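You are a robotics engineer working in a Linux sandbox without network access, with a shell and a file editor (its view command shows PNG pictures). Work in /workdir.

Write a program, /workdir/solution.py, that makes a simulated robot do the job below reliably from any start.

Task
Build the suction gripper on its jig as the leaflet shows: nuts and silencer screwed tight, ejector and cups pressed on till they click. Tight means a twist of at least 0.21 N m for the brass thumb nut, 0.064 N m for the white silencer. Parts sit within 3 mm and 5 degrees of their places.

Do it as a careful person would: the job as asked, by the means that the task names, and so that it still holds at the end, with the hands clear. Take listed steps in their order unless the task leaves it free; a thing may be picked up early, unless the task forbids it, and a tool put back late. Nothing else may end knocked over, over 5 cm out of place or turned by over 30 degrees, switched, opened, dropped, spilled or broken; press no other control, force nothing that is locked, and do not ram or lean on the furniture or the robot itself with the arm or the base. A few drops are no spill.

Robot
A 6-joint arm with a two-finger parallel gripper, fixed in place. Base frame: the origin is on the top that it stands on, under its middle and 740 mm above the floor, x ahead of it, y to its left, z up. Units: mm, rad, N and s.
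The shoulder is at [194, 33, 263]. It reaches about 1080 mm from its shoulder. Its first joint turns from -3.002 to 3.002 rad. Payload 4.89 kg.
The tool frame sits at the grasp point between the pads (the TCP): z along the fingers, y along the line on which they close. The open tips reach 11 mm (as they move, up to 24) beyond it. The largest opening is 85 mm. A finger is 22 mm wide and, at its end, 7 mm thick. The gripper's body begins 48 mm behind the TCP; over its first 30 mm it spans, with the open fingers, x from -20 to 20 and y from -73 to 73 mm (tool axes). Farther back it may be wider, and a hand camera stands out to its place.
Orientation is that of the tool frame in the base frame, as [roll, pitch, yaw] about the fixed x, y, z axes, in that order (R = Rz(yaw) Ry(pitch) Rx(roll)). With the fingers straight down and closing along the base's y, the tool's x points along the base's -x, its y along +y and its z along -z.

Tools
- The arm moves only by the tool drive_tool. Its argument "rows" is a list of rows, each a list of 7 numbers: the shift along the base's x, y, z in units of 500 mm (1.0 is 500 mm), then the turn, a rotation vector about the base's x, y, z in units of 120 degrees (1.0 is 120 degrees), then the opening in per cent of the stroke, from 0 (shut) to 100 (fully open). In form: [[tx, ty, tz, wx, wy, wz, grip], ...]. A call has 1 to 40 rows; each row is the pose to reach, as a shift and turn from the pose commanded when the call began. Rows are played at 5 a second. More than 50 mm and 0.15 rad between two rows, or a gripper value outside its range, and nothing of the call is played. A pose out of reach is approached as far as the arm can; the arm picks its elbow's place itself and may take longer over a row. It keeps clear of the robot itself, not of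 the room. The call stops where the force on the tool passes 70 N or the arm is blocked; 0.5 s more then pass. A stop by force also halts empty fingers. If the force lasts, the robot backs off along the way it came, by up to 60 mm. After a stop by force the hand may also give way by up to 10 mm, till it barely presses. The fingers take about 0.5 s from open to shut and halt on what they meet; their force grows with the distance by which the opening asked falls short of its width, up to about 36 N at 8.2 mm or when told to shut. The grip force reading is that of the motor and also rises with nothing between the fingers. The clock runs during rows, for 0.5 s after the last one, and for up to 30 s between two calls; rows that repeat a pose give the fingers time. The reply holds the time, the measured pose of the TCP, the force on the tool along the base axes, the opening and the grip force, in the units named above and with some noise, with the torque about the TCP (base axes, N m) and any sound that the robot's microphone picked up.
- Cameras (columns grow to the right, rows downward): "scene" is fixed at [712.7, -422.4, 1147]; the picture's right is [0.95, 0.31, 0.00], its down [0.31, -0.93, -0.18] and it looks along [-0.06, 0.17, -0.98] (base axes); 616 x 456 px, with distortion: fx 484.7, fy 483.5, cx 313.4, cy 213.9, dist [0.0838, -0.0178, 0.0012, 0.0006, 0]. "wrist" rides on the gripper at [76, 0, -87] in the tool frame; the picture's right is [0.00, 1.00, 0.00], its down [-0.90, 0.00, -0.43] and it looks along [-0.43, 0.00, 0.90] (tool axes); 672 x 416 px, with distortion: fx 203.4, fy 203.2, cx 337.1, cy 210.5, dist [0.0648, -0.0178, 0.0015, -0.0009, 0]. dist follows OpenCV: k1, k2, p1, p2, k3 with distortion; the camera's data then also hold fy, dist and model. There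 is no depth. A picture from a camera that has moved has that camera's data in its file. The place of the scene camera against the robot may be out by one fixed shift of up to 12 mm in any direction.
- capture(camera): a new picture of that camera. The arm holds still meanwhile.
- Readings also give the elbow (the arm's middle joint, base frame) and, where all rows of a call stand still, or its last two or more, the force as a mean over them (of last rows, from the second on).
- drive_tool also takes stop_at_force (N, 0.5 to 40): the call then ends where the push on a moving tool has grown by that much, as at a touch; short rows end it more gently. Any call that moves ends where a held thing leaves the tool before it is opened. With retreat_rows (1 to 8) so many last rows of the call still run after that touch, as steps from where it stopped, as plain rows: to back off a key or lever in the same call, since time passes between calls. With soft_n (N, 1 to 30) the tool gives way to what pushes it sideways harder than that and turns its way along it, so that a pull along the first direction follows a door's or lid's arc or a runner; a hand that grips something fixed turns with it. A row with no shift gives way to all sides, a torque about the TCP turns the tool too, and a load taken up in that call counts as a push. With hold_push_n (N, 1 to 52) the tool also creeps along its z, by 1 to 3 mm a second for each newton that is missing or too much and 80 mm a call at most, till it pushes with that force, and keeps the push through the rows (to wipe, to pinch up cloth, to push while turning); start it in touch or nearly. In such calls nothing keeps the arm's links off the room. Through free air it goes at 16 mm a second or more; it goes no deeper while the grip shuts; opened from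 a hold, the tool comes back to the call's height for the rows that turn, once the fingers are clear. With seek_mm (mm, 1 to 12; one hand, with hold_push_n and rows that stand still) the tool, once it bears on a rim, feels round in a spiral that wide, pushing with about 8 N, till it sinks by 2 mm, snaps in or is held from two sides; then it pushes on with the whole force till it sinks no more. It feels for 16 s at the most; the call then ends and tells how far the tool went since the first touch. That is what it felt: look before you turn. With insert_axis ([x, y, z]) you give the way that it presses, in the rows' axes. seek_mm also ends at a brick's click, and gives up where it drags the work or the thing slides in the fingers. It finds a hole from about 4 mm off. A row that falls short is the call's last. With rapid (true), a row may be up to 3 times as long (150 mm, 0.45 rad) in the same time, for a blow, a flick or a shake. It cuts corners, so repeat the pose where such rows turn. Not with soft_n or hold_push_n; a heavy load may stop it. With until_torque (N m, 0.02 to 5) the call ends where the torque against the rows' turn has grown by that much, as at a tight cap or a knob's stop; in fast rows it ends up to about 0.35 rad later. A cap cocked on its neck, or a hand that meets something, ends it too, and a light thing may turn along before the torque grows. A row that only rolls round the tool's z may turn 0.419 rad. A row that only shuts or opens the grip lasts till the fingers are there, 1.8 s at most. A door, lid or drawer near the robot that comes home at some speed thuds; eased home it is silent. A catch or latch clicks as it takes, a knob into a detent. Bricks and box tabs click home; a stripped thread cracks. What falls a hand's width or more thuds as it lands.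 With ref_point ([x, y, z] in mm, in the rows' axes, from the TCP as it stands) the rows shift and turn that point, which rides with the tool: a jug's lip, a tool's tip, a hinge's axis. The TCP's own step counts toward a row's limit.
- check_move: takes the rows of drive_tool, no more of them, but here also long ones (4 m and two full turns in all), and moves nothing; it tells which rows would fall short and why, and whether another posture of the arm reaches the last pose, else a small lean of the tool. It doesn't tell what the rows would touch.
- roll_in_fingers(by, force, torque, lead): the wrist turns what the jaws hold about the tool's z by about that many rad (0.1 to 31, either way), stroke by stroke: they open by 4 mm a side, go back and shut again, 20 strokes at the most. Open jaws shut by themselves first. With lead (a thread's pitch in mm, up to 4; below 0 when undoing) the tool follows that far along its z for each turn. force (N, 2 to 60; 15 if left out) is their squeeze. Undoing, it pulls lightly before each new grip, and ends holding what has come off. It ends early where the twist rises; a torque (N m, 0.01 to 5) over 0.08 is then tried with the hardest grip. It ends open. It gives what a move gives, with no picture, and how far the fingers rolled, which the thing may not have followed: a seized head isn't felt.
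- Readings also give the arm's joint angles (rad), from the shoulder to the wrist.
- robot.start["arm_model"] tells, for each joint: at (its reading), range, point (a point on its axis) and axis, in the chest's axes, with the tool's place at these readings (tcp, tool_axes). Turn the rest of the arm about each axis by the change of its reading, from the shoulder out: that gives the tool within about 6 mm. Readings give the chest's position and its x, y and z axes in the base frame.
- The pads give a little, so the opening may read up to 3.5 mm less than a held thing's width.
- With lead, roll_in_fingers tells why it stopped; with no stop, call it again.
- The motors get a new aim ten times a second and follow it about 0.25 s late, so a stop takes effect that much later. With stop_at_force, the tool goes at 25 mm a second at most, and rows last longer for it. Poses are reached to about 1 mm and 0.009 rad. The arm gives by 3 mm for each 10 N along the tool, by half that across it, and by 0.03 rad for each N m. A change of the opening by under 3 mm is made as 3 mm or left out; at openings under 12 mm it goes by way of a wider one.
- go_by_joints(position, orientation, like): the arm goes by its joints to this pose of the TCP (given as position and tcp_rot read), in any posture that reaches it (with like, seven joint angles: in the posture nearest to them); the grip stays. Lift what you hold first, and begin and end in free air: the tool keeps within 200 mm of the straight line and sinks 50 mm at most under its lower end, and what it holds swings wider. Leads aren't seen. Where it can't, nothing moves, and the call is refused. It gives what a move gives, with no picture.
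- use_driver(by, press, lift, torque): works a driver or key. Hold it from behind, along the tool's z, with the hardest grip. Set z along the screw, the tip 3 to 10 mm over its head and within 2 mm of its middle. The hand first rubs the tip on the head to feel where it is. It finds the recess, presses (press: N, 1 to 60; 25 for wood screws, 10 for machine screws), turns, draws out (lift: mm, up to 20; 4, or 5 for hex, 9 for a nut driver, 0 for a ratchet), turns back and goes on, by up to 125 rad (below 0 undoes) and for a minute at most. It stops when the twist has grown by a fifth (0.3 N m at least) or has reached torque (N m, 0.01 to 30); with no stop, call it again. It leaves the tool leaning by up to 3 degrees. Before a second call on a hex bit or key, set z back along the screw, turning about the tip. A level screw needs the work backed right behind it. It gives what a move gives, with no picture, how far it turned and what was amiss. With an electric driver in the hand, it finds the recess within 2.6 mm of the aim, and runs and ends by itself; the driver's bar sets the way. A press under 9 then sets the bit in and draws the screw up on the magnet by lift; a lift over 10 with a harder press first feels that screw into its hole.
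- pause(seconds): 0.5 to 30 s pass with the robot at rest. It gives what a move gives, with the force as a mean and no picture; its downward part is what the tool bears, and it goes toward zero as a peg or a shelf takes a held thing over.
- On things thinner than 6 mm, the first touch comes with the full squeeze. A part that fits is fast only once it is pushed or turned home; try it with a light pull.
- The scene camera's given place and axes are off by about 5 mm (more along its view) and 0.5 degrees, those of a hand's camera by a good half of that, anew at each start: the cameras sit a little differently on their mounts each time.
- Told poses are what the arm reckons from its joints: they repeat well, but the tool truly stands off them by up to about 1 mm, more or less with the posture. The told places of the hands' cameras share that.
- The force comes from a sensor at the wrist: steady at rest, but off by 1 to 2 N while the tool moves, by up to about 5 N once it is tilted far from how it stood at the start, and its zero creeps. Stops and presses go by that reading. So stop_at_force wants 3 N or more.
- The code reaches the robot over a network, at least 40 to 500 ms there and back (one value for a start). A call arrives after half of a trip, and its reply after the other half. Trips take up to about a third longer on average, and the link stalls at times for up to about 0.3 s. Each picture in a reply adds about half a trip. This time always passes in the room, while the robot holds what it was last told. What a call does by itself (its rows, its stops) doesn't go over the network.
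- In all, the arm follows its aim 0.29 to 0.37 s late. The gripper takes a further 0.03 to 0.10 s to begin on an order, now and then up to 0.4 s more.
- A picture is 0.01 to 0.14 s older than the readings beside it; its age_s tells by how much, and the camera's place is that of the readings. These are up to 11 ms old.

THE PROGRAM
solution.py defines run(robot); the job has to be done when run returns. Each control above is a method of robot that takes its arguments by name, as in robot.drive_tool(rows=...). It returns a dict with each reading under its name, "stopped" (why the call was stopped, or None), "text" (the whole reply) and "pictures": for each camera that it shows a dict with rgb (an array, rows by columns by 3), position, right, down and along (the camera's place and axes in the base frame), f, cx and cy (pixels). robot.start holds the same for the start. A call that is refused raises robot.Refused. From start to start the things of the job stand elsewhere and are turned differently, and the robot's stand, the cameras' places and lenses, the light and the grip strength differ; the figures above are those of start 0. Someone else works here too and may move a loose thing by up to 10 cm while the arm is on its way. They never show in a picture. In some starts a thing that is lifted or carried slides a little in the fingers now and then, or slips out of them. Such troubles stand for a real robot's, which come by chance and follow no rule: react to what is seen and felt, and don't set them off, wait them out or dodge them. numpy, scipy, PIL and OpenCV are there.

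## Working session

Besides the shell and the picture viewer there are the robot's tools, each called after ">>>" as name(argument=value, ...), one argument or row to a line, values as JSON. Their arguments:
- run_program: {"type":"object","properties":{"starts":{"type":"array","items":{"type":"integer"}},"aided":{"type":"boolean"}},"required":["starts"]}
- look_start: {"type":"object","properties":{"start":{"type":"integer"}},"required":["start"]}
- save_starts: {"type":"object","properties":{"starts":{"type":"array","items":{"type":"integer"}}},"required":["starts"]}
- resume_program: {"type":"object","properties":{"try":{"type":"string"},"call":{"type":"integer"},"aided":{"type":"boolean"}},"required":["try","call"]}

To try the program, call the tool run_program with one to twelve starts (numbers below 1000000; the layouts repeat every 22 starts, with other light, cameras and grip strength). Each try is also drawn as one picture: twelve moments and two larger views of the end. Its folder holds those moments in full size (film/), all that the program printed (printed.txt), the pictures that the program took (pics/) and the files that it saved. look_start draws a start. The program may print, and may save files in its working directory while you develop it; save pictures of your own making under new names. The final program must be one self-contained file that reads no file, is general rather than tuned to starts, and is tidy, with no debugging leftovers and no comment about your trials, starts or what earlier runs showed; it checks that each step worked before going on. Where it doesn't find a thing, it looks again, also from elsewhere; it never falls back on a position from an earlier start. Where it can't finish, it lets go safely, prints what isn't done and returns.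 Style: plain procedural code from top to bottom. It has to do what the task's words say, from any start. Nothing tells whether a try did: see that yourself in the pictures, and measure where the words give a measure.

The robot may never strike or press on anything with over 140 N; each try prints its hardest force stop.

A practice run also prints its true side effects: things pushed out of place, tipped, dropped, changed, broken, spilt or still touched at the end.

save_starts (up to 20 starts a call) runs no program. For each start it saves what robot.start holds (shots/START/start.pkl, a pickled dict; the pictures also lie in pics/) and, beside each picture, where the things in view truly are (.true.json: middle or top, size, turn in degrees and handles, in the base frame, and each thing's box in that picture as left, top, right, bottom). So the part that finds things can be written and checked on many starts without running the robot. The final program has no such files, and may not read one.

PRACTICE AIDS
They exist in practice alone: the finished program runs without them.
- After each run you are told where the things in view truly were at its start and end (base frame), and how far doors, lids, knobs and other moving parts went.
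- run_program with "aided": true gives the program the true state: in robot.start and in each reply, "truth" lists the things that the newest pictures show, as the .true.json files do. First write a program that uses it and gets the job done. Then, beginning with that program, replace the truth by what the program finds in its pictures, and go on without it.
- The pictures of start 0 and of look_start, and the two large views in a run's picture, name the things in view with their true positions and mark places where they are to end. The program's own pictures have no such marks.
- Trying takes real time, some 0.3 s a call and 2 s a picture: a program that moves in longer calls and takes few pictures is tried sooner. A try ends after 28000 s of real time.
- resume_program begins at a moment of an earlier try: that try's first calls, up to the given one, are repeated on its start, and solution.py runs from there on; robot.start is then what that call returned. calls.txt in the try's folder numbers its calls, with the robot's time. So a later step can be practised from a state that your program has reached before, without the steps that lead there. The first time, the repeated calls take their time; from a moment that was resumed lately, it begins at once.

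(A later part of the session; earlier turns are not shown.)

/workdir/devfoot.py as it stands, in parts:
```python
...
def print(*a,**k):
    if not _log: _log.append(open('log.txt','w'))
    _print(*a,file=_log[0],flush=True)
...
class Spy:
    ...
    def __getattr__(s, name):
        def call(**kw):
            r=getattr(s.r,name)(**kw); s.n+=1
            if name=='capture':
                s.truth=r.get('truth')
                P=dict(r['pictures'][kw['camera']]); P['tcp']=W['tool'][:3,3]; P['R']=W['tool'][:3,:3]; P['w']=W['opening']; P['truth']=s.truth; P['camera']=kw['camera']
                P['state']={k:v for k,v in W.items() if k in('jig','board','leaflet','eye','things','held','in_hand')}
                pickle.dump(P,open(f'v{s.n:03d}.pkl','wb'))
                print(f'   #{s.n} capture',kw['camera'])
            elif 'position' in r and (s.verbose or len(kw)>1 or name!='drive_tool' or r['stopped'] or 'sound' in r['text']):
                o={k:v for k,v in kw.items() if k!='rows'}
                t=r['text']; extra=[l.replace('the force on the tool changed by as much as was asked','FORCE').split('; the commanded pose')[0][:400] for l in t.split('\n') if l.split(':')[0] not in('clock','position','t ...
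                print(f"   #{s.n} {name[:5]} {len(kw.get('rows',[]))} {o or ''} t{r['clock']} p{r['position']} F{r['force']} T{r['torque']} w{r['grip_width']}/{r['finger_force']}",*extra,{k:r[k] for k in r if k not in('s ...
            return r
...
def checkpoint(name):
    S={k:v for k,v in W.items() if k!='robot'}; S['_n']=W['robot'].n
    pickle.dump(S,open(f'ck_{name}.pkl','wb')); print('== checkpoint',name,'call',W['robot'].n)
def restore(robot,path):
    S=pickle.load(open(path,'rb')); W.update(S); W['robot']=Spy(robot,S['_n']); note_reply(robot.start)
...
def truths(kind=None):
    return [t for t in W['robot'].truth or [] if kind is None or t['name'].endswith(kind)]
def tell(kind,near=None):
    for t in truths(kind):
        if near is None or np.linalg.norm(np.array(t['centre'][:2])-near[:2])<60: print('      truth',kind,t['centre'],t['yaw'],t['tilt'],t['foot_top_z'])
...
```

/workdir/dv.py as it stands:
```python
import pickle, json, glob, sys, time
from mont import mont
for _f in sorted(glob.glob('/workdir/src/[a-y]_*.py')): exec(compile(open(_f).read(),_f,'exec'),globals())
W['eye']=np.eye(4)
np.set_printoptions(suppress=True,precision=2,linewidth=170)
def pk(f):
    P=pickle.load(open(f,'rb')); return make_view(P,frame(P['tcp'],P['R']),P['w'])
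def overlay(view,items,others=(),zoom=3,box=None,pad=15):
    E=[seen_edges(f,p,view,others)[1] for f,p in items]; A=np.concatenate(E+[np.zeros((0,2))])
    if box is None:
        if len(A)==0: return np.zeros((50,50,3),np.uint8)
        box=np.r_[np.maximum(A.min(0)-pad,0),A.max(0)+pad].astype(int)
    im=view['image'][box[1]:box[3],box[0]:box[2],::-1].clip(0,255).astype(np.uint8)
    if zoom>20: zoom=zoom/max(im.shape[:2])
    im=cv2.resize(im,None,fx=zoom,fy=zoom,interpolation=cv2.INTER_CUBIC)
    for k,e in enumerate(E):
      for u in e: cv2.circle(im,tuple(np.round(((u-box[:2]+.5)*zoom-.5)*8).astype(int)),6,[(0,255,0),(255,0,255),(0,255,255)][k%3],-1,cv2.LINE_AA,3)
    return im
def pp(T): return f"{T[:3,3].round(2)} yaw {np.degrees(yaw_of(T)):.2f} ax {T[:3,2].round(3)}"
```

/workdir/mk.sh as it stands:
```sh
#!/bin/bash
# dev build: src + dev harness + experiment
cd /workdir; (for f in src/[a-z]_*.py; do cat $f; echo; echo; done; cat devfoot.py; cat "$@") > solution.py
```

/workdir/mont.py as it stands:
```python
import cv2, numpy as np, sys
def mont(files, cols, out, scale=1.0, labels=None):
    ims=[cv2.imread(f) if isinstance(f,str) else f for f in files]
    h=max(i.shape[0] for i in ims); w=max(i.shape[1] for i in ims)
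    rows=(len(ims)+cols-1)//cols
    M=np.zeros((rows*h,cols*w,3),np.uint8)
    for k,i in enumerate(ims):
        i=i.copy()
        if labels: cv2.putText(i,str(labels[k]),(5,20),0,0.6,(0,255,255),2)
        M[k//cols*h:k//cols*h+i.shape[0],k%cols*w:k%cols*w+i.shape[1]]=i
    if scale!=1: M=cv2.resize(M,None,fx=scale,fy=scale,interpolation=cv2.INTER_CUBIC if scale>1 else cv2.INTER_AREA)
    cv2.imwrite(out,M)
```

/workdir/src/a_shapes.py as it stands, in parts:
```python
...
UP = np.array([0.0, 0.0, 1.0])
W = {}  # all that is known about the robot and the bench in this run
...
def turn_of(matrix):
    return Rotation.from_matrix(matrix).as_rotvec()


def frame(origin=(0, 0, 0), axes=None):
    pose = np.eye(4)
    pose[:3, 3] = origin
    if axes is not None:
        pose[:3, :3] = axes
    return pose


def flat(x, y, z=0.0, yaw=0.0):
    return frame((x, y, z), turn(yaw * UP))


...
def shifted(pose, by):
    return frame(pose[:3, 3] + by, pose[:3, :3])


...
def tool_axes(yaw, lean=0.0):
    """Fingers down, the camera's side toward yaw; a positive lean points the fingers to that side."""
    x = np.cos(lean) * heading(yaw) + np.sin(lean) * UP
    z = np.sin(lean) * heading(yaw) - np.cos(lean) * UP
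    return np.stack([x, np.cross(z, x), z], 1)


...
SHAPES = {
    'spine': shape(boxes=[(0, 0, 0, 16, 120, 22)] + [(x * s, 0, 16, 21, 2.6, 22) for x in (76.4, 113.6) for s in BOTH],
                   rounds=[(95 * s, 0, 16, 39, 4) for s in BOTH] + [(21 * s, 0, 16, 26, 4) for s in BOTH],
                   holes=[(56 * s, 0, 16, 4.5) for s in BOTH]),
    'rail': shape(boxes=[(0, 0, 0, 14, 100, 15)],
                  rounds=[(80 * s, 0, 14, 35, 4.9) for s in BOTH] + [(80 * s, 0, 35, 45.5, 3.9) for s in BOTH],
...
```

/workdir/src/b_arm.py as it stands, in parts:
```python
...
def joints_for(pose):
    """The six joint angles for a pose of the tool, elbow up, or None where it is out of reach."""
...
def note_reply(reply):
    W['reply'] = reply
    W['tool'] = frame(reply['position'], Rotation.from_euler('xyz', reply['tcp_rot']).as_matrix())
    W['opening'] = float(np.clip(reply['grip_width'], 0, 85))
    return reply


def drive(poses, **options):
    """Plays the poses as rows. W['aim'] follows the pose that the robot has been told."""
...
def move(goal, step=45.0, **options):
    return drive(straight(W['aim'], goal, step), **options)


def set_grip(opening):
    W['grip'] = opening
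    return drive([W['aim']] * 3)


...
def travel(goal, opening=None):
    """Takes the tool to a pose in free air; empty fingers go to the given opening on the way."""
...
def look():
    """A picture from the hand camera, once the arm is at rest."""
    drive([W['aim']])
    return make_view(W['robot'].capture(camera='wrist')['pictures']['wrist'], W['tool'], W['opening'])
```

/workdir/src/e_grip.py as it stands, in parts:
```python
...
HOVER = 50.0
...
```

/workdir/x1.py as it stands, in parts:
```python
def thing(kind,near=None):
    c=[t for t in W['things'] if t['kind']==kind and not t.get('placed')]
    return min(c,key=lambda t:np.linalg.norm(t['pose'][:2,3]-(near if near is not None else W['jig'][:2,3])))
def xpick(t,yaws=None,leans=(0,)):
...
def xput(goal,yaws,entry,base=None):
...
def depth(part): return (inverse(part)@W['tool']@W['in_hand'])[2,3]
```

```bash
cd /workdir && cut -c1-330 $(ls -d runs/*/ | tail -1)log.txt | grep -v 'capture wrist'
```

```text
(np.float64(-1.3637642213612424), np.float64(12.501305066107193))
   #66 drive 4 {'stop_at_force': 5} t95.3 p[582.9, -415.7, 41.2] F[-0.3, -0.6, 0.3] T[0.05, -0.06, 0.0] w44.1/0.0 stopped in row 4: FORCE {'stopped in row 4': "the force on the tool changed by as much as was asked; the commanded pose now lies on the row's line, as far along as the tool got"}
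   #67 drive 3  t96.9 p[582.9, -415.5, 41.3] F[-0.4, -0.2, -0.1] T[0.03, -0.08, 0.01] w34.4/42.8 
  inhand was [ -0.05 -17.36  20.24] yaw -179.56 ax [-0.  1.  0.] fit [ -0.66 -16.89  20.27] yaw -177.30 ax [-0.03  1.    0.01] 0.7066403716661674 world [ 570.17 -426.63   91.46] yaw -52.88 ax [ 0.79  0.61 -0.01]
      truth silencer [583.0, -415.0, 92.0] -52.0 90 [80.0, 103.0]
   #72 drive 5 {'stop_at_force': 4} t104.8 p[499.7, -540.5, 31.4] F[-0.1, -1.2, 1.2] T[0.12, -0.1, 0.02] w34.4/42.4 stopped in row 5: FORCE {'stopped in row 5': "the force on the tool changed by as much as was asked; the commanded pose now lies on the row's line, as far along as the tool got"}
[ 488.06 -527.44   11.24] yaw -150.54 ax [ 0.5  -0.86 -0.01] 0.526523607846116
      truth silencer [497.0, -541.0, 11.0] -149.0 90 [-3.0, 25.0]
== checkpoint sil_staged call 76
PICK rail [ 299. -235.    0.] yaw -78.00 ax [0. 0. 1.] grip [ 299.   -235.     30.14] yaw 102.00 ax [-0.  0. -1.]
  fit [ 299.92 -235.78    0.18] yaw -78.11 ax [-0. -0.  1.] 0.7593520331464301
      truth rail [299.0, -235.0, 23.0] -168.0 0 [0.0, 46.0]
   #82 drive 3 {'stop_at_force': 6} t116.1 p[300.0, -236.1, 30.6] F[-0.1, -0.4, 0.3] T[0.06, -0.01, 0.03] w42.0/0.0 
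  at [ 300.  -236.1   30.6] yaw 101.81 ax [-0. -0. -1.] want [ 299.92 -235.78   30.32] yaw 101.89 ax [ 0.  0. -1.]
  inhand was [ 0.31  0.14 30.02] yaw 179.92 ax [-0. -0. -1.] fit [ 0.57  0.18 29.5 ] yaw 179.82 ax [-0.  0. -1.] 0.8021261480507941 world [ 300.01 -235.21   50.7 ] yaw -78.00 ax [0. 0. 1.]
      truth rail [300.0, -235.0, 73.0] -168.0 0 [50.0, 96.0]
  goal score 1.2886792688355904
PUT rail [ 595.42 -360.37   56.01] yaw -89.72 ax [0. 0. 1.]
  inhand was [ 0.31  0.14 30.02] yaw 179.92 ax [-0. -0. -1.] fit [ 0.35  0.23 29.4 ] yaw 179.81 ax [ 0. -0. -1.] 0.7861246702995178 world [ 595.52 -359.5   109.3 ] yaw -89.80 ax [0.01 0.   1.  ]
      truth rail [596.0, -359.0, 132.0] 180.0 1 [108.0, 155.0]
  base [ 500.36 -360.89   40.34] yaw -179.72 ax [0. 0. 1.] -> [ 500.35 -361.08   40.63] yaw -179.60 ax [0. 0. 1.] 0.6252263695703364
  off [ 0.39  0.08 27.11] yaw 0.15 ax [ 0. -0.  1.]
   #92 drive 8 {'stop_at_force': 5} t129.0 p[595.4, -360.2, 86.3] F[-0.3, -0.5, -1.9] T[0.06, -0.06, 0.0] w30.0/43.0 stopped in row 8: FORCE {'stopped in row 8': "the force on the tool changed by as much as was asked; the commanded pose now lies on the row's line, as far along as the tool got"}
  end [-0.46  0.02  0.01] yaw 0.15 ax [ 0. -0.  1.]
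  released [ 595.43 -359.89   56.28] yaw -89.45 ax [0. 0. 1.] fit [ 595.43 -359.57   56.53] yaw -89.23 ax [ 0.01 -0.    1.  ] 0.6489614729102254
      truth rail [595.0, -359.0, 79.0] -179.0 0 [56.0, 102.0]
PICK rail [ 200. -324.    0.] yaw 88.00 ax [0. 0. 1.] grip [ 200.   -324.     30.14] yaw 88.00 ax [ 0.  0. -1.]
  fit [ 200.11 -324.64    0.34] yaw 87.81 ax [0. 0. 1.] 0.7394112429338424
      truth rail [200.0, -324.0, 23.0] -2.0 0 [0.0, 46.0]
   #105 drive 3 {'stop_at_force': 6} t143.2 p[199.9, -323.9, 31.3] F[-0.4, -0.7, 0.0] T[0.11, -0.09, 0.0] w40.3/0.0 
  at [ 199.9 -323.9   31.3] yaw 87.61 ax [ 0.  0. -1.] want [ 200.12 -324.64   30.47] yaw 87.81 ax [-0. -0. -1.]
  inhand was [ 0.63  0.44 30.96] yaw -0.21 ax [-0.01  0.   -1.  ] fit [-0.22  0.16 30.54] yaw -0.21 ax [-0.    0.01 -1.  ] 0.7849396771792675 world [ 199.99 -324.68   50.46] yaw 87.82 ax [0.01 0.   1.  ]
      truth rail [200.0, -324.0, 73.0] -2.0 0 [50.0, 96.0]
  goal score 2.196437238330559
PUT rail [ 405.42 -361.29   56.67] yaw 90.28 ax [0. 0. 1.]
  inhand was [ 0.63  0.44 30.96] yaw -0.21 ax [-0.01  0.   -1.  ] fit [-0.42 -0.01 30.26] yaw -0.13 ax [-0.    0.01 -1.  ] 0.7064919857217787 world [ 404.93 -362.48  110.85] yaw 89.86 ax [0.01 0.01 1.  ]
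      truth rail [405.0, -362.0, 133.0] 0.0 0 [109.0, 157.0]
  base [ 500.36 -360.89   40.34] yaw -179.72 ax [0. 0. 1.] -> [ 501.36 -360.28   40.51] yaw -179.60 ax [0. 0. 1.] 0.6889716102838372
  off [-0.17 -0.09 27.05] yaw 0.05 ax [0. 0. 1.]
   #114 drive 8 {'stop_at_force': 5} t153.9 p[405.5, -361.0, 91.3] F[0.1, -0.2, -2.6] T[0.04, 0.01, 0.0] w30.0/43.6 stopped in row 8: FORCE {'stopped in row 8': "the force on the tool changed by as much as was asked; the commanded pose now lies on the row's line, as far along as the tool got"}
  end [0.12 0.42 3.75] yaw 0.05 ax [ 0. -0.  1.]
   #115 drive 3 {'hold_push_n': 10, 'seek_mm': 4} t171.4 p[406.1, -360.6, 86.8] F[-8.4, 6.2, 9.7] T[-0.03, 0.0, 0.03] w30.0/42.2 the tool went since the first touch: [0.5, 0.6, -0.2] {'the tool went since the first touch': [0.5, 0.6, -0.2]}
  seek end [ 0.47  0.1  -0.75] yaw -0.18 ax [ 0.01 -0.01  1.  ]
  released [ 406.27 -360.4    55.83] yaw 90.22 ax [0.01 0.01 1.  ] fit [ 406.11 -361.41   56.71] yaw 90.33 ax [0. 0. 1.] 0.6542419963773499
      truth rail [406.0, -361.0, 79.0] 0.0 0 [56.0, 102.0]
== checkpoint rails call 119
PICK nut [ 420.66 -549.95   -0.61] yaw -120.06 ax [-0. -0.  1.] grip [ 420.64 -549.95   27.56] yaw 85.00 ax [ 0.  0. -1.]
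  fit [ 421.04 -549.94   -0.61] yaw -119.60 ax [-0. -0.  1.] 0.7733551896880695
      truth nut [420.0, -549.0, 8.0] -118.0 0 [0.0, 16.0]
   #127 drive 3 {'stop_at_force': 6} t185.3 p[421.5, -549.9, 28.2] F[-0.5, -0.3, 0.5] T[0.04, -0.07, 0.02] w40.3/0.2 
  at [ 421.5 -549.9   28.2] yaw 84.80 ax [ 0. -0. -1.] want [ 421.02 -549.95   27.56] yaw 85.00 ax [ 0.  0. -1.]
  inhand was [-0.09 -0.6  28.81] yaw -155.60 ax [-0. -0. -1.] fit [-0.1   0.43 27.87] yaw -155.60 ax [-0.   -0.01 -1.  ] 0.7846244579435006 world [ 421.76 -550.3    50.03] yaw -119.60 ax [-0.01  0.    1.  ]
      truth nut [421.0, -549.0, 58.0] -118.0 1 [49.0, 66.0]
== checkpoint nut_held call 131
  goal score 5.042165018514174
PUT nut [ 405.47 -361.23   70.67] yaw -104.72 ax [0. 0. 1.]
  inhand was [-0.09 -0.6  28.81] yaw -155.60 ax [-0. -0. -1.] fit [ 0.22  0.01 27.37] yaw -155.60 ax [-0.   -0.01 -1.  ] 0.7918505305497494 world [ 406.11 -360.42  110.63] yaw -104.82 ax [-0.01 -0.    1.  ]
      truth nut [406.0, -360.0, 118.0] -103.0 1 [110.0, 127.0]
  base [ 500.36 -360.89   40.34] yaw -179.72 ax [0. 0. 1.] -> [ 500.95 -360.2    40.88] yaw -179.64 ax [-0.  0.  1.] 0.6267087380234373
  off [-0.5   0.14 13.02] yaw -0.18 ax [-0. -0.  1.]
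   #139 drive 4 {'stop_at_force': 5} t198.2 p[405.8, -360.4, 105.3] F[-0.3, -0.9, 0.5] T[0.09, -0.06, 0.03] w27.5/43.0 stopped in row 4: FORCE {'stopped in row 4': "the force on the tool changed by as much as was asked; the commanded pose now lies on the row's line, as far along as the tool got"}
  end [ 0.36 -0.78  5.63] yaw -0.06 ax [-0.  0.  1.]
== checkpoint nut_on call 139
   #140 roll_ 0 {'by': 20, 'lead': 1.25, 'torque': 0.25} t263.6 p[405.1, -360.1, 100.8] F[-0.2, 0.3, 0.4] T[-0.03, -0.03, -0.02] w42.0/0.0 fingers rolled: 17.977 strokes: 7 {'fingers rolled': 17.977, 'strokes': 7}
clock: 263.6
position: [405.1, -360.1, 100.8]
tcp_rot: [-3.133, 0.002, -0.522]
force: [-0.2, 0.3, 0.4]
mean force: [-0.21, -0.08, 0.23]
torque: [-0.03, -0.03, -0.02]
grip_width: 42.0
finger_force: 0.0
joint angles: [-1.082, 0.363, 0.0, 2.15, 2.506, 1.564, 2.581]
elbow: [136.8, -130.1, 659.9]
chest position: [-0.1, -0.1, 263.0]
chest axes: [[1.0, 0.0, 0.0], [0.0, 1.0, 0.0], [0.0, 0.0, 1.0]]
fingers rolled: 17.977
strokes: 7
   #141 drive 1  t264.7 p[405.1, -360.1, 100.9] F[-0.5, 0.2, 0.1] T[-0.08, -0.02, -0.03] w27.5/42.7 
      truth nut [341.0, -540.0, 8.0] -65.0 0 [0.0, 16.0]
      truth nut [405.0, -360.0, 82.0] -52.0 0 [74.0, 90.0]
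== checkpoint rolled call 142
```

```bash
cd /workdir && python3 - <<'E'
s=open('devfoot.py').read()
s=s.replace("if k not in('stopped','text',","if not k.startswith('stopped') and k not in('stopped','text',")
open('devfoot.py','w').write(s)
E
cat >> x1.py <<'E'
def roll(**kw):
    r=note_reply(W['robot'].roll_in_fingers(**kw)); W['aim']=W['tool']; W['grip']=W['opening']; look(); return r
E
cat > x5.py <<'E'
def run(robot):
    restore(robot,'/workdir/runs/010_start11/ck_rolled.pkl')
    sp=[t for t in W['things'] if t['kind']=='spine'][0]
    W['robot'].verbose=True
    for i in range(3):
        roll(by=25,lead=1.25,torque=0.25); tell('nut',W['tool'][:3,3]); tell('rail',W['tool'][:3,3])
    checkpoint('tight')
    set_grip(0); drive([W['aim']]*3)
    a=W['aim']
    drive([a@flat(0,0,0,0.02*k) for k in range(1,16)],until_torque=0.25); drive([W['aim']]*3); look(); tell('nut',W['tool'][:3,3])
    a=W['aim']
    drive([a@flat(0,0,0,0.02*k) for k in range(1,4)]); drive([W['aim']]*3); look(); tell('nut',W['tool'][:3,3])
E
./mk.sh x1.py x5.py
```

```text
(no output)
```

>>> resume_program(
  try="010_start11",
  call=142,
  aided=true,
)

```text
start 11: the program ran to its end; ended at 388 s after 19 calls; force stops 0; side effects: sg nut1 is still touched; picture: runs/011_start11/film.png
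truly, at the start (base frame, mm): gripper spine middle [395.0, -554.0, 20.0], turned 169.0 degrees; black cup rail middle [299.0, -235.0, 23.0], turned -168.0 degrees; yellow buffer sleeve middle [882.0, -475.0, 19.0], turned -155.0 degrees; yellow buffer sleeve middle [780.0, -303.0, 19.0], turned 92.0 degrees; black cup rail middle [200.0, -324.0, 23.0], turned -2.0 degrees; yellow buffer sleeve middle [569.0, -509.0, 11.0], turned 154.0 degrees; yellow buffer sleeve middle [834.0, -437.0, 19.0], turned 10.0 degrees; brass thumb nut middle [431.0, -303.0, 18.0], turned -37.0 degrees; blue suction cup middle [894.0, -157.0, 17.0], turned -2.0 degrees; blue suction cup middle [787.0, -531.0, 17.0], turned -78.0 degrees; brass thumb nut middle [440.0, -405.0, 18.0], turned -115.0 degrees; blue suction cup middle [700.0, -413.0, 25.0], turned 133.0 degrees; blue suction cup middle [680.0, -237.0, 17.0], turned 150.0 degrees; red vacuum ejector middle [92.0, -354.0, 13.0], turned -4.0 degrees; white silencer middle [582.0, -415.0, 21.0], turned -144.0 degrees; leaflet middle [621.0, -93.0, 133.0], turned 0.0 degrees
truly, at the end (base frame, mm): gripper spine middle [500.0, -360.0, 60.0], turned 180.0 degrees; black cup rail middle [595.0, -360.0, 79.0], turned -180.0 degrees; yellow buffer sleeve middle [882.0, -475.0, 19.0], turned -155.0 degrees; yellow buffer sleeve middle [780.0, -303.0, 19.0], turned 92.0 degrees; black cup rail middle [404.0, -360.0, 79.0], turned 0.0 degrees; yellow buffer sleeve middle [569.0, -509.0, 11.0], turned 154.0 degrees; yellow buffer sleeve middle [834.0, -437.0, 19.0], turned 10.0 degrees; brass thumb nut middle [341.0, -540.0, 8.0], turned -65.0 degrees; blue suction cup middle [894.0, -157.0, 17.0], turned -2.0 degrees; blue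 suction cup middle [787.0, -531.0, 17.0], turned -78.0 degrees; brass thumb nut middle [405.0, -360.0, 78.0], turned -131.0 degrees; blue suction cup middle [700.0, -413.0, 25.0], turned 133.0 degrees; blue suction cup middle [680.0, -237.0, 17.0], turned 150.0 degrees; red vacuum ejector middle [92.0, -354.0, 13.0], turned -4.0 degrees; white silencer middle [497.0, -541.0, 11.0], turned -149.0 degrees; leaflet middle [621.0, -93.0, 133.0], turned 0.0 degrees
```

```bash
cd /workdir && cut -c1-430 $(ls -d runs/*/ | tail -1)log.txt | grep -v 'capture wrist'
```

```text
   #143 roll_ 0 {'by': 25, 'lead': 1.25, 'torque': 0.25} t326.9 p[405.2, -359.5, 97.9] F[0.1, -0.1, -0.4] T[0.02, 0.01, 0.0] w42.0/0.0 fingers rolled: 15.708 strokes: 6 {'fingers rolled': 15.708, 'strokes': 6}
   #144 drive 1  t327.9 p[405.2, -359.5, 97.9] F[-0.1, -0.1, -0.2] T[0.02, -0.01, 0.0] w42.0/0.0 
      truth nut [405.0, -360.0, 79.0] 129.0 0 [71.0, 87.0]
      truth rail [405.0, -359.0, 79.0] 0.0 0 [56.0, 102.0]
   #146 roll_ 0 {'by': 25, 'lead': 1.25, 'torque': 0.25} t363.6 p[404.7, -359.1, 96.8] F[0.0, -0.6, -0.5] T[0.09, 0.0, 0.0] w42.0/0.0 fingers rolled: 4.59 strokes: 4 stopped: the twist at the wrist rose to the torque asked for {'fingers rolled': 4.59, 'strokes': 4}
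   #147 drive 1  t364.6 p[404.7, -359.1, 96.8] F[-0.2, -0.6, -0.4] T[0.09, -0.01, -0.01] w42.0/0.0 
      truth nut [405.0, -360.0, 78.0] -126.0 0 [70.0, 86.0]
      truth rail [404.0, -360.0, 79.0] 0.0 0 [56.0, 102.0]
   #149 roll_ 0 {'by': 25, 'lead': 1.25, 'torque': 0.25} t377.1 p[404.3, -359.3, 96.7] F[0.1, -0.3, 0.2] T[0.05, 0.01, 0.01] w42.0/0.0 fingers rolled: 0.0 strokes: 2 stopped: the twist at the wrist rose to the torque asked for {'fingers rolled': 0.0, 'strokes': 2}
   #150 drive 1  t378.0 p[404.3, -359.3, 96.7] F[-0.2, -0.4, 0.1] T[0.06, -0.03, 0.01] w42.0/0.1 
      truth nut [405.0, -361.0, 78.0] -130.0 0 [70.0, 86.0]
      truth rail [404.0, -360.0, 79.0] 0.0 0 [56.0, 102.0]
== checkpoint tight call 151
   #152 drive 3  t379.7 p[404.2, -359.4, 96.7] F[-1.4, -1.1, 0.7] T[0.21, -0.32, -0.23] w27.9/42.4 
   #153 drive 3  t381.1 p[404.2, -359.4, 96.7] F[-0.4, -2.0, -0.1] T[-0.06, 0.23, -0.09] w27.9/42.9 
   #154 drive 15 {'until_torque': 0.25} t382.2 p[404.2, -359.5, 96.7] F[0.7, -1.6, -0.6] T[0.13, -0.31, -0.26] w27.5/42.5 stopped in row 3: the torque grew by the amount asked 
   #155 drive 3  t383.6 p[404.2, -359.5, 96.6] F[-0.9, -1.0, 0.0] T[0.21, -0.31, -0.25] w27.5/43.0 
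   #156 drive 1  t384.5 p[404.2, -359.4, 96.6] F[0.0, -1.5, -0.5] T[-0.2, 0.3, 0.03] w27.5/42.8 
      truth nut [405.0, -361.0, 78.0] -130.0 0 [70.0, 86.0]
   #158 drive 3  t386.0 p[404.1, -358.5, 96.5] F[0.2, 2.7, -0.4] T[0.05, -0.27, 0.52] w27.9/42.5 
   #159 drive 3  t387.3 p[404.2, -359.0, 96.5] F[-1.4, 1.9, 0.5] T[0.22, 0.09, 0.22] w27.9/42.6 
   #160 drive 1  t388.3 p[404.3, -359.2, 96.4] F[1.7, 0.7, -0.7] T[-0.09, 0.4, 0.39] w27.9/42.8 
      truth nut [405.0, -360.0, 78.0] -131.0 0 [70.0, 86.0]
```

```bash
cd /workdir && cat > x5.py <<'E'
def run(robot):
    restore(robot,'/workdir/runs/011_start11/ck_tight.pkl')
    W['robot'].verbose=False
    look(); print(truths('nut')); print(set(k for t in truths() for k in t), [t['name'] for t in truths()])
    for tq in (0.3,0.4,0.5,0.7,1.0,1.4,2.0):
        roll(by=3,lead=1.25,torque=tq); tell('nut',W['tool'][:3,3])
E
./mk.sh x1.py x5.py
```

```text
(no output)
```

>>> resume_program(
  try="011_start11",
  call=151,
  aided=true,
)

```text
start 11: the program ran to its end; ended at 523 s after 23 calls; force stops 0; side effects: none; picture: runs/012_start11/film.png
truly, at the start (base frame, mm): gripper spine middle [395.0, -554.0, 20.0], turned 169.0 degrees; black cup rail middle [299.0, -235.0, 23.0], turned -168.0 degrees; yellow buffer sleeve middle [882.0, -475.0, 19.0], turned -155.0 degrees; yellow buffer sleeve middle [780.0, -303.0, 19.0], turned 92.0 degrees; black cup rail middle [200.0, -324.0, 23.0], turned -2.0 degrees; yellow buffer sleeve middle [569.0, -509.0, 11.0], turned 154.0 degrees; yellow buffer sleeve middle [834.0, -437.0, 19.0], turned 10.0 degrees; brass thumb nut middle [431.0, -303.0, 18.0], turned -37.0 degrees; blue suction cup middle [894.0, -157.0, 17.0], turned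 -2.0 degrees; blue suction cup middle [787.0, -531.0, 17.0], turned -78.0 degrees; brass thumb nut middle [440.0, -405.0, 18.0], turned -115.0 degrees; blue suction cup middle [700.0, -413.0, 25.0], turned 133.0 degrees; blue suction cup middle [680.0, -237.0, 17.0], turned 150.0 degrees; red vacuum ejector middle [92.0, -354.0, 13.0], turned -4.0 degrees; white silencer middle [582.0, -415.0, 21.0], turned -144.0 degrees; leaflet middle [621.0, -93.0, 133.0], turned 0.0 degrees
truly, at the end (base frame, mm): gripper spine middle [500.0, -360.0, 60.0], turned 180.0 degrees; black cup rail middle [595.0, -360.0, 79.0], turned 180.0 degrees; yellow buffer sleeve middle [882.0, -475.0, 19.0], turned -155.0 degrees; yellow buffer sleeve middle [780.0, -303.0, 19.0], turned 92.0 degrees; black cup rail middle [405.0, -359.0, 79.0], turned -1.0 degrees; yellow buffer sleeve middle [569.0, -509.0, 11.0], turned 154.0 degrees; yellow buffer sleeve middle [834.0, -437.0, 19.0], turned 10.0 degrees; brass thumb nut middle [341.0, -540.0, 8.0], turned -65.0 degrees; blue suction cup middle [894.0, -157.0, 17.0], turned -2.0 degrees; blue suction cup middle [787.0, -531.0, 17.0], turned -78.0 degrees; brass thumb nut middle [405.0, -359.0, 78.0], turned -152.0 degrees; blue suction cup middle [700.0, -413.0, 25.0], turned 133.0 degrees; blue suction cup middle [680.0, -237.0, 17.0], turned 150.0 degrees; red vacuum ejector middle [92.0, -354.0, 13.0], turned -4.0 degrees; white silencer middle [497.0, -541.0, 11.0], turned -149.0 degrees; leaflet middle [621.0, -93.0, 133.0], turned 0.0 degrees
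```

```bash
cd /workdir && cut -c1-530 $(ls -d runs/*/ | tail -1)log.txt | grep -v 'capture wrist'
```

```text
[{'name': 'brass thumb nut', 'centre': [341.0, -540.0, 8.0], 'size': [30.0, 30.0, 16.0], 'yaw': -65.0, 'tilt': 0, 'foot_top_z': [0.0, 16.0]}, {'name': 'brass thumb nut', 'centre': [405.0, -361.0, 78.0], 'size': [30.0, 30.0, 16.0], 'yaw': -130.0, 'tilt': 0, 'foot_top_z': [70.0, 86.0]}]
{'name', 'yaw', 'tilt', 'size', 'centre', 'foot_top_z'} ['gripper spine', 'black cup rail', 'yellow buffer sleeve', 'yellow buffer sleeve', 'black cup rail', 'yellow buffer sleeve', 'yellow buffer sleeve', 'brass thumb nut', 'blue suction cup', 'blue suction cup', 'brass thumb nut', 'blue suction cup', 'blue suction cup', 'red vacuum ejector', 'white silencer', 'leaflet']
   #154 roll_ 0 {'by': 3, 'lead': 1.25, 'torque': 0.3} t391.3 p[404.1, -359.3, 96.9] F[-0.6, 0.2, -0.2] T[-0.01, -0.1, 0.0] w42.0/0.0 fingers rolled: 0.0 strokes: 2 stopped: the twist at the wrist rose to the torque asked for {'fingers rolled': 0.0, 'strokes': 2}
      truth nut [405.0, -360.0, 78.0] -135.0 0 [70.0, 86.0]
   #157 roll_ 0 {'by': 3, 'lead': 1.25, 'torque': 0.4} t404.7 p[404.5, -359.1, 96.8] F[-0.2, -0.3, -0.2] T[0.06, -0.05, -0.01] w42.0/0.1 fingers rolled: 0.0 strokes: 2 stopped: the twist at the wrist rose to the torque asked for {'fingers rolled': 0.0, 'strokes': 2}
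      truth nut [405.0, -359.0, 78.0] -138.0 0 [70.0, 86.0]
   #160 roll_ 0 {'by': 3, 'lead': 1.25, 'torque': 0.5} t418.0 p[404.5, -359.1, 96.6] F[-0.4, -0.5, 0.0] T[0.08, -0.05, 0.0] w42.0/0.1 fingers rolled: 0.0 strokes: 2 stopped: the twist at the wrist rose to the torque asked for {'fingers rolled': 0.0, 'strokes': 2}
      truth nut [405.0, -359.0, 78.0] -139.0 0 [70.0, 86.0]
   #163 roll_ 0 {'by': 3, 'lead': 1.25, 'torque': 0.7} t431.1 p[404.5, -359.0, 95.6] F[-0.5, -0.2, -0.7] T[0.02, -0.08, 0.0] w42.0/0.1 fingers rolled: 0.0 strokes: 2 stopped: the twist at the wrist rose to the torque asked for {'fingers rolled': 0.0, 'strokes': 2}
      truth nut [405.0, -359.0, 78.0] -140.0 0 [70.0, 86.0]
   #166 roll_ 0 {'by': 3, 'lead': 1.25, 'torque': 1.0} t450.8 p[404.9, -359.9, 94.7] F[-0.7, 0.2, -0.8] T[-0.05, -0.1, -0.01] w42.0/0.1 fingers rolled: 3.002 strokes: 3 {'fingers rolled': 3.002, 'strokes': 3}
      truth nut [405.0, -359.0, 78.0] -142.0 0 [70.0, 86.0]
   #169 roll_ 0 {'by': 3, 'lead': 1.25, 'torque': 1.4} t489.4 p[405.1, -359.4, 93.9] F[-0.4, -0.3, -0.2] T[0.03, -0.06, 0.0] w42.8/0.1 fingers rolled: 2.286 strokes: 5 stopped: it turns too hard, or the strokes slip, at about 0.73 N m {'fingers rolled': 2.286, 'strokes': 5}
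      truth nut [405.0, -359.0, 78.0] -143.0 0 [70.0, 86.0]
   #172 roll_ 0 {'by': 3, 'lead': 1.25, 'torque': 2.0} t522.2 p[405.6, -359.9, 93.7] F[-0.7, -0.3, -0.4] T[0.03, -0.11, 0.02] w43.7/0.0 fingers rolled: 3.002 strokes: 4 {'fingers rolled': 3.002, 'strokes': 4}
      truth nut [405.0, -359.0, 78.0] -152.0 0 [70.0, 86.0]
```

```bash
cd /workdir && cat >> x1.py <<'E'
def unhand(t,pose):
    t['pose']=pose; t['placed']=True; W['held']=None; move(shifted(W['aim'],HOVER*UP),step=20)
E
cat > x5.py <<'E'
def run(robot):
    restore(robot,'/workdir/runs/011_start11/ck_tight.pkl')
    W['robot'].verbose=False
    sp=[t for t in W['things'] if t['kind']=='spine'][0]
    unhand(W['held'],sp['pose']@flat(95,0,30))
    t=thing('ejector'); xpick(t)
    part=xput(sp['pose']@flat(0,0,16),TWO,10,(SHAPES['spine'],sp['pose'])); checkpoint('ej_on')
    W['robot'].verbose=True
    for i in range(12):
        move(shifted(W['aim'],-1.5*UP)); print('   depth',depth(part))
        if W['reply']['force'][2]>40: break
    look(); tell('ejector'); checkpoint('ej_pressed')
E
./mk.sh x1.py x5.py
```

```text
(no output)
```

>>> resume_program(
  try="011_start11",
  call=151,
  aided=true,
)

```text
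start 11: the program ran to its end; ended at 415 s after 34 calls; force stops 0; side effects: none; picture: runs/013_start11/film.png
truly, at the start (base frame, mm): gripper spine middle [395.0, -554.0, 20.0], turned 169.0 degrees; black cup rail middle [299.0, -235.0, 23.0], turned -168.0 degrees; yellow buffer sleeve middle [882.0, -475.0, 19.0], turned -155.0 degrees; yellow buffer sleeve middle [780.0, -303.0, 19.0], turned 92.0 degrees; black cup rail middle [200.0, -324.0, 23.0], turned -2.0 degrees; yellow buffer sleeve middle [569.0, -509.0, 11.0], turned 154.0 degrees; yellow buffer sleeve middle [834.0, -437.0, 19.0], turned 10.0 degrees; brass thumb nut middle [431.0, -303.0, 18.0], turned -37.0 degrees; blue suction cup middle [894.0, -157.0, 17.0], turned -2.0 degrees; blue suction cup middle [787.0, -531.0, 17.0], turned -78.0 degrees; brass thumb nut middle [440.0, -405.0, 18.0], turned -115.0 degrees; blue suction cup middle [700.0, -413.0, 25.0], turned 133.0 degrees; blue suction cup middle [680.0, -237.0, 17.0], turned 150.0 degrees; red vacuum ejector middle [92.0, -354.0, 13.0], turned -4.0 degrees; white silencer middle [582.0, -415.0, 21.0], turned -144.0 degrees; leaflet middle [621.0, -93.0, 133.0], turned 0.0 degrees
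truly, at the end (base frame, mm): gripper spine middle [500.0, -360.0, 60.0], turned -180.0 degrees; black cup rail middle [595.0, -359.0, 79.0], turned -179.0 degrees; yellow buffer sleeve middle [882.0, -475.0, 19.0], turned -155.0 degrees; yellow buffer sleeve middle [780.0, -303.0, 19.0], turned 92.0 degrees; black cup rail middle [404.0, -360.0, 79.0], turned 0.0 degrees; yellow buffer sleeve middle [569.0, -509.0, 11.0], turned 154.0 degrees; yellow buffer sleeve middle [834.0, -437.0, 19.0], turned 10.0 degrees; brass thumb nut middle [341.0, -540.0, 8.0], turned -65.0 degrees; blue suction cup middle [894.0, -157.0, 17.0], turned -2.0 degrees; blue suction cup middle [787.0, -531.0, 17.0], turned -78.0 degrees; brass thumb nut middle [405.0, -361.0, 78.0], turned -130.0 degrees; blue suction cup middle [700.0, -413.0, 25.0], turned 133.0 degrees; blue suction cup middle [680.0, -237.0, 17.0], turned 150.0 degrees; red vacuum ejector middle [92.0, -354.0, 13.0], turned -4.0 degrees; white silencer middle [497.0, -541.0, 11.0], turned -149.0 degrees; leaflet middle [621.0, -93.0, 133.0], turned 0.0 degrees
```

```bash
cd /workdir && cut -c1-330 $(ls -d runs/*/ | tail -1)log.txt | grep -v 'capture wrist'
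```

```text
PICK ejector [  92. -354.    0.] yaw -4.00 ax [0. 0. 1.] grip [  92.   -354.     30.64] yaw -4.00 ax [ 0. -0. -1.]
  fit [  91.85 -354.39    0.03] yaw -4.22 ax [-0.  0.  1.] 0.8500933677030662
      truth ejector [92.0, -354.0, 13.0] -4.0 0 [0.0, 26.0]
   #161 drive 3 {'stop_at_force': 6} t390.9 p[97.5, -356.9, 61.7] F[-0.5, -0.4, -0.6] T[0.05, -0.07, 0.01] w42.0/0.1 
  at [  97.5 -356.9   61.7] yaw -1.43 ax [ 0.  0. -1.] want [  91.84 -354.39   30.66] yaw -4.22 ax [ 0. -0. -1.]
  inhand was [-5.84 -2.14 61.57] yaw 2.79 ax [ 0. -0. -1.] fit [-7.3  -2.34 60.98] yaw 2.43 ax [-0.    0.04 -1.  ] 0.43869700687243707 world [  90.28 -354.72   21.  ] yaw -3.87 ax [-0.01 -0.04  1.  ]
      truth ejector [92.0, -354.0, 13.0] -4.0 0 [0.0, 26.0]
  goal score 5.9144779307892135
PUT ejector [ 500.42 -360.83   56.34] yaw 0.28 ax [0. 0. 1.]
  inhand was [-5.84 -2.14 61.57] yaw 2.79 ax [ 0. -0. -1.] fit [-5.61 -2.65 66.49] yaw 2.29 ax [ 0.05  0.   -1.  ] 0.46476755397162134 world [ 500.48 -359.41   91.24] yaw 0.65 ax [ 0.05 -0.    1.  ]
  base [ 500.36 -360.89   40.34] yaw -179.72 ax [0. 0. 1.] -> [ 500.37 -360.6    40.21] yaw -179.32 ax [0. 0. 1.] 0.6485713555292002
  off [-0.3   0.27 14.16] yaw -0.09 ax [ 0. -0.  1.]
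   #171 drive 4 {'stop_at_force': 5} t402.3 p[506.6, -362.1, 115.1] F[-0.8, -0.7, -0.3] T[0.08, -0.13, 0.0] w0.0/34.1 
  end [-0.03  0.44 -2.64] yaw -0.09 ax [ 0. -0.  1.]
== checkpoint ej_on call 171
   #172 drive 1  t403.2 p[506.5, -362.2, 114.2] F[-0.4, -0.7, 0.1] T[0.1, -0.08, -0.01] w0.0/35.1 
   depth -3.5410925402331728
   #173 drive 1  t404.1 p[506.7, -362.2, 112.6] F[-0.3, -0.7, -0.3] T[0.1, -0.06, -0.01] w0.0/35.0 
   depth -5.140240589494702
   #174 drive 1  t405.1 p[506.6, -362.0, 111.3] F[-0.1, -0.1, 0.1] T[0.02, -0.03, 0.01] w0.0/34.4 
   depth -6.43978235180861
   #175 drive 1  t406.1 p[506.6, -362.1, 109.5] F[-0.2, -0.5, -0.2] T[0.08, -0.03, 0.01] w0.0/34.7 
   depth -8.240174679200571
   #176 drive 1  t407.0 p[506.6, -362.2, 108.3] F[0.0, -0.6, -0.4] T[0.1, -0.01, 0.01] w0.0/34.8 
   depth -9.440577486410582
   #177 drive 1  t408.0 p[506.7, -362.3, 106.8] F[0.1, -0.7, -0.2] T[0.09, -0.01, 0.0] w0.0/34.7 
   depth -10.940563051433053
   #178 drive 1  t408.9 p[506.5, -362.3, 105.0] F[-0.3, -0.5, 0.0] T[0.06, -0.06, 0.01] w0.0/34.3 
   depth -12.741355616535962
   #179 drive 1  t409.9 p[506.7, -362.3, 104.0] F[-0.8, -0.2, -0.4] T[0.03, -0.12, 0.01] w0.0/34.1 
   depth -13.740514145615528
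   #180 drive 1  t410.8 p[506.6, -362.3, 101.8] F[-0.5, -0.3, 0.0] T[0.04, -0.08, 0.02] w0.0/34.5 
   depth -15.940887721894562
   #181 drive 1  t411.8 p[506.7, -362.2, 100.8] F[-0.4, -0.5, 0.4] T[0.08, -0.07, 0.02] w0.0/34.5 
   depth -16.94003448640654
   #182 drive 1  t412.7 p[506.8, -362.0, 98.8] F[-0.1, 0.0, -0.3] T[-0.01, -0.05, 0.02] w0.0/34.8 
   depth -18.93874001770903
   #183 drive 1  t413.7 p[506.6, -362.2, 97.9] F[-0.4, -0.4, -0.2] T[0.07, -0.07, 0.01] w0.0/34.1 
   depth -19.84039583623119
   #184 drive 1  t414.6 p[506.6, -362.2, 97.9] F[-0.5, -0.3, -0.3] T[0.05, -0.09, 0.01] w0.0/34.8 
      truth ejector [92.0, -354.0, 13.0] -4.0 0 [0.0, 26.0]
== checkpoint ej_pressed call 185
```

```bash
cd /workdir && sed -n 1,14p runs/013_start11/calls.txt | cut -c1-200; cat > t3.py <<'E'
from dv import *
for p,y in (((92,-354,30.6),-4),((97.5,-356.9,61.7),-1.43),((92,-354,80.6),-4),((92,-354,30.6),176)):
    T=frame(p,tool_axes(np.radians(y))); q=joints_for(T); print(q, np.hypot(p[0]-60,p[1]))
E
python3 t3.py
```

```text
1 2.1 s drive_tool
2 3.1 s drive_tool
3 3.2 s capture
4 7.0 s drive_tool
5 8.0 s drive_tool
6 8.1 s capture
7 16.3 s drive_tool
8 17.2 s drive_tool
9 17.3 s capture
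10 19.8 s drive_tool
11 20.7 s drive_tool
12 20.8 s capture
13 21.9 s drive_tool
14 23.4 s drive_tool
[-1.87  0.38  2.58  2.96  1.57  1.34] 355.44338508403837
[-1.85  0.25  2.56  2.81  1.57  1.32] 358.86468201816683
[-1.87  0.17  2.56  2.73  1.57  1.34] 355.44338508403837
[-1.87  0.38  2.58  2.96  1.57 -1.8 ] 355.44338508403837
```

View /workdir/runs/013_start11/film.png

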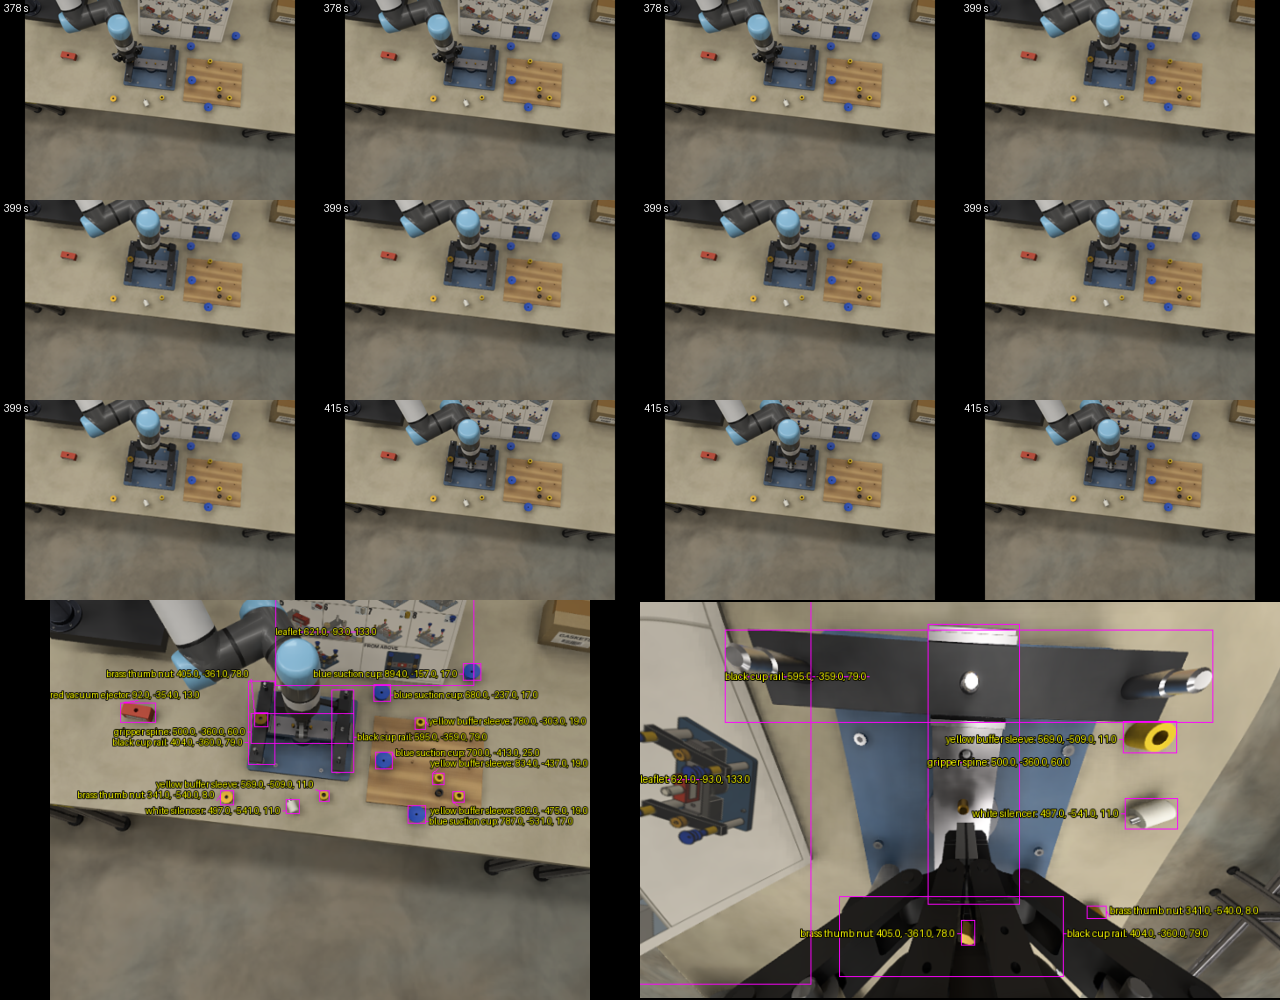

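```bash
cd /workdir && cat >> x1.py <<'E'
def rows_of(poses):
    aim=W['aim']
    return [np.r_[(p[:3, 3] - aim[:3, 3]) / 500, turn_of(p[:3, :3] @ aim[:3, :3].T) / np.radians(120),50].tolist() for p in poses]
def chk(poses):
    r=W['robot'].check_move(rows=rows_of(poses)); return r['text'].split('truth')[0][:600]
E
cat > x6.py <<'E'
def run(robot):
    restore(robot,'/workdir/runs/011_start11/ck_tight.pkl')
    W['robot'].verbose=False
    sp=[t for t in W['things'] if t['kind']=='spine'][0]
    unhand(W['held'],sp['pose']@flat(95,0,30))
    W['robot'].verbose=True
    for y in (-4,176):
        g=frame((92,-354,30.6),tool_axes(np.radians(y)))
        travel(shifted(g,100*UP),42)
        print(y,chk([shifted(g,z*UP) for z in (80,60,40,30,20,10,0)]))
        for z in (50,30,20,10): r=move(shifted(g,z*UP)); print(r['joint angles'])
        move(shifted(g,100*UP))
E
./mk.sh x1.py x6.py
```

```text
(no output)
```

>>> resume_program(
  try="011_start11",
  call=151,
)

```text
start 11: the program ran to its end; ended at 396 s after 17 calls; force stops 0; side effects: none; picture: runs/014_start11/film.png
truly, at the start (base frame, mm): gripper spine middle [395.0, -554.0, 20.0], turned 169.0 degrees; black cup rail middle [299.0, -235.0, 23.0], turned -168.0 degrees; yellow buffer sleeve middle [882.0, -475.0, 19.0], turned -155.0 degrees; yellow buffer sleeve middle [780.0, -303.0, 19.0], turned 92.0 degrees; black cup rail middle [200.0, -324.0, 23.0], turned -2.0 degrees; yellow buffer sleeve middle [569.0, -509.0, 11.0], turned 154.0 degrees; yellow buffer sleeve middle [834.0, -437.0, 19.0], turned 10.0 degrees; brass thumb nut middle [431.0, -303.0, 18.0], turned -37.0 degrees; blue suction cup middle [894.0, -157.0, 17.0], turned -2.0 degrees; blue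 suction cup middle [787.0, -531.0, 17.0], turned -78.0 degrees; brass thumb nut middle [440.0, -405.0, 18.0], turned -115.0 degrees; blue suction cup middle [700.0, -413.0, 25.0], turned 133.0 degrees; blue suction cup middle [680.0, -237.0, 17.0], turned 150.0 degrees; red vacuum ejector middle [92.0, -354.0, 13.0], turned -4.0 degrees; white silencer middle [582.0, -415.0, 21.0], turned -144.0 degrees; leaflet middle [621.0, -93.0, 133.0], turned 0.0 degrees
truly, at the end (base frame, mm): gripper spine middle [500.0, -360.0, 60.0], turned -180.0 degrees; black cup rail middle [595.0, -359.0, 79.0], turned -179.0 degrees; yellow buffer sleeve middle [882.0, -475.0, 19.0], turned -155.0 degrees; yellow buffer sleeve middle [780.0, -303.0, 19.0], turned 92.0 degrees; black cup rail middle [404.0, -360.0, 79.0], turned 0.0 degrees; yellow buffer sleeve middle [569.0, -509.0, 11.0], turned 154.0 degrees; yellow buffer sleeve middle [834.0, -437.0, 19.0], turned 10.0 degrees; brass thumb nut middle [341.0, -540.0, 8.0], turned -65.0 degrees; blue suction cup middle [894.0, -157.0, 17.0], turned -2.0 degrees; blue suction cup middle [787.0, -531.0, 17.0], turned -78.0 degrees; brass thumb nut middle [405.0, -361.0, 78.0], turned -130.0 degrees; blue suction cup middle [700.0, -413.0, 25.0], turned 133.0 degrees; blue suction cup middle [680.0, -237.0, 17.0], turned 150.0 degrees; red vacuum ejector middle [92.0, -354.0, 13.0], turned -4.0 degrees; white silencer middle [497.0, -541.0, 11.0], turned -149.0 degrees
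```

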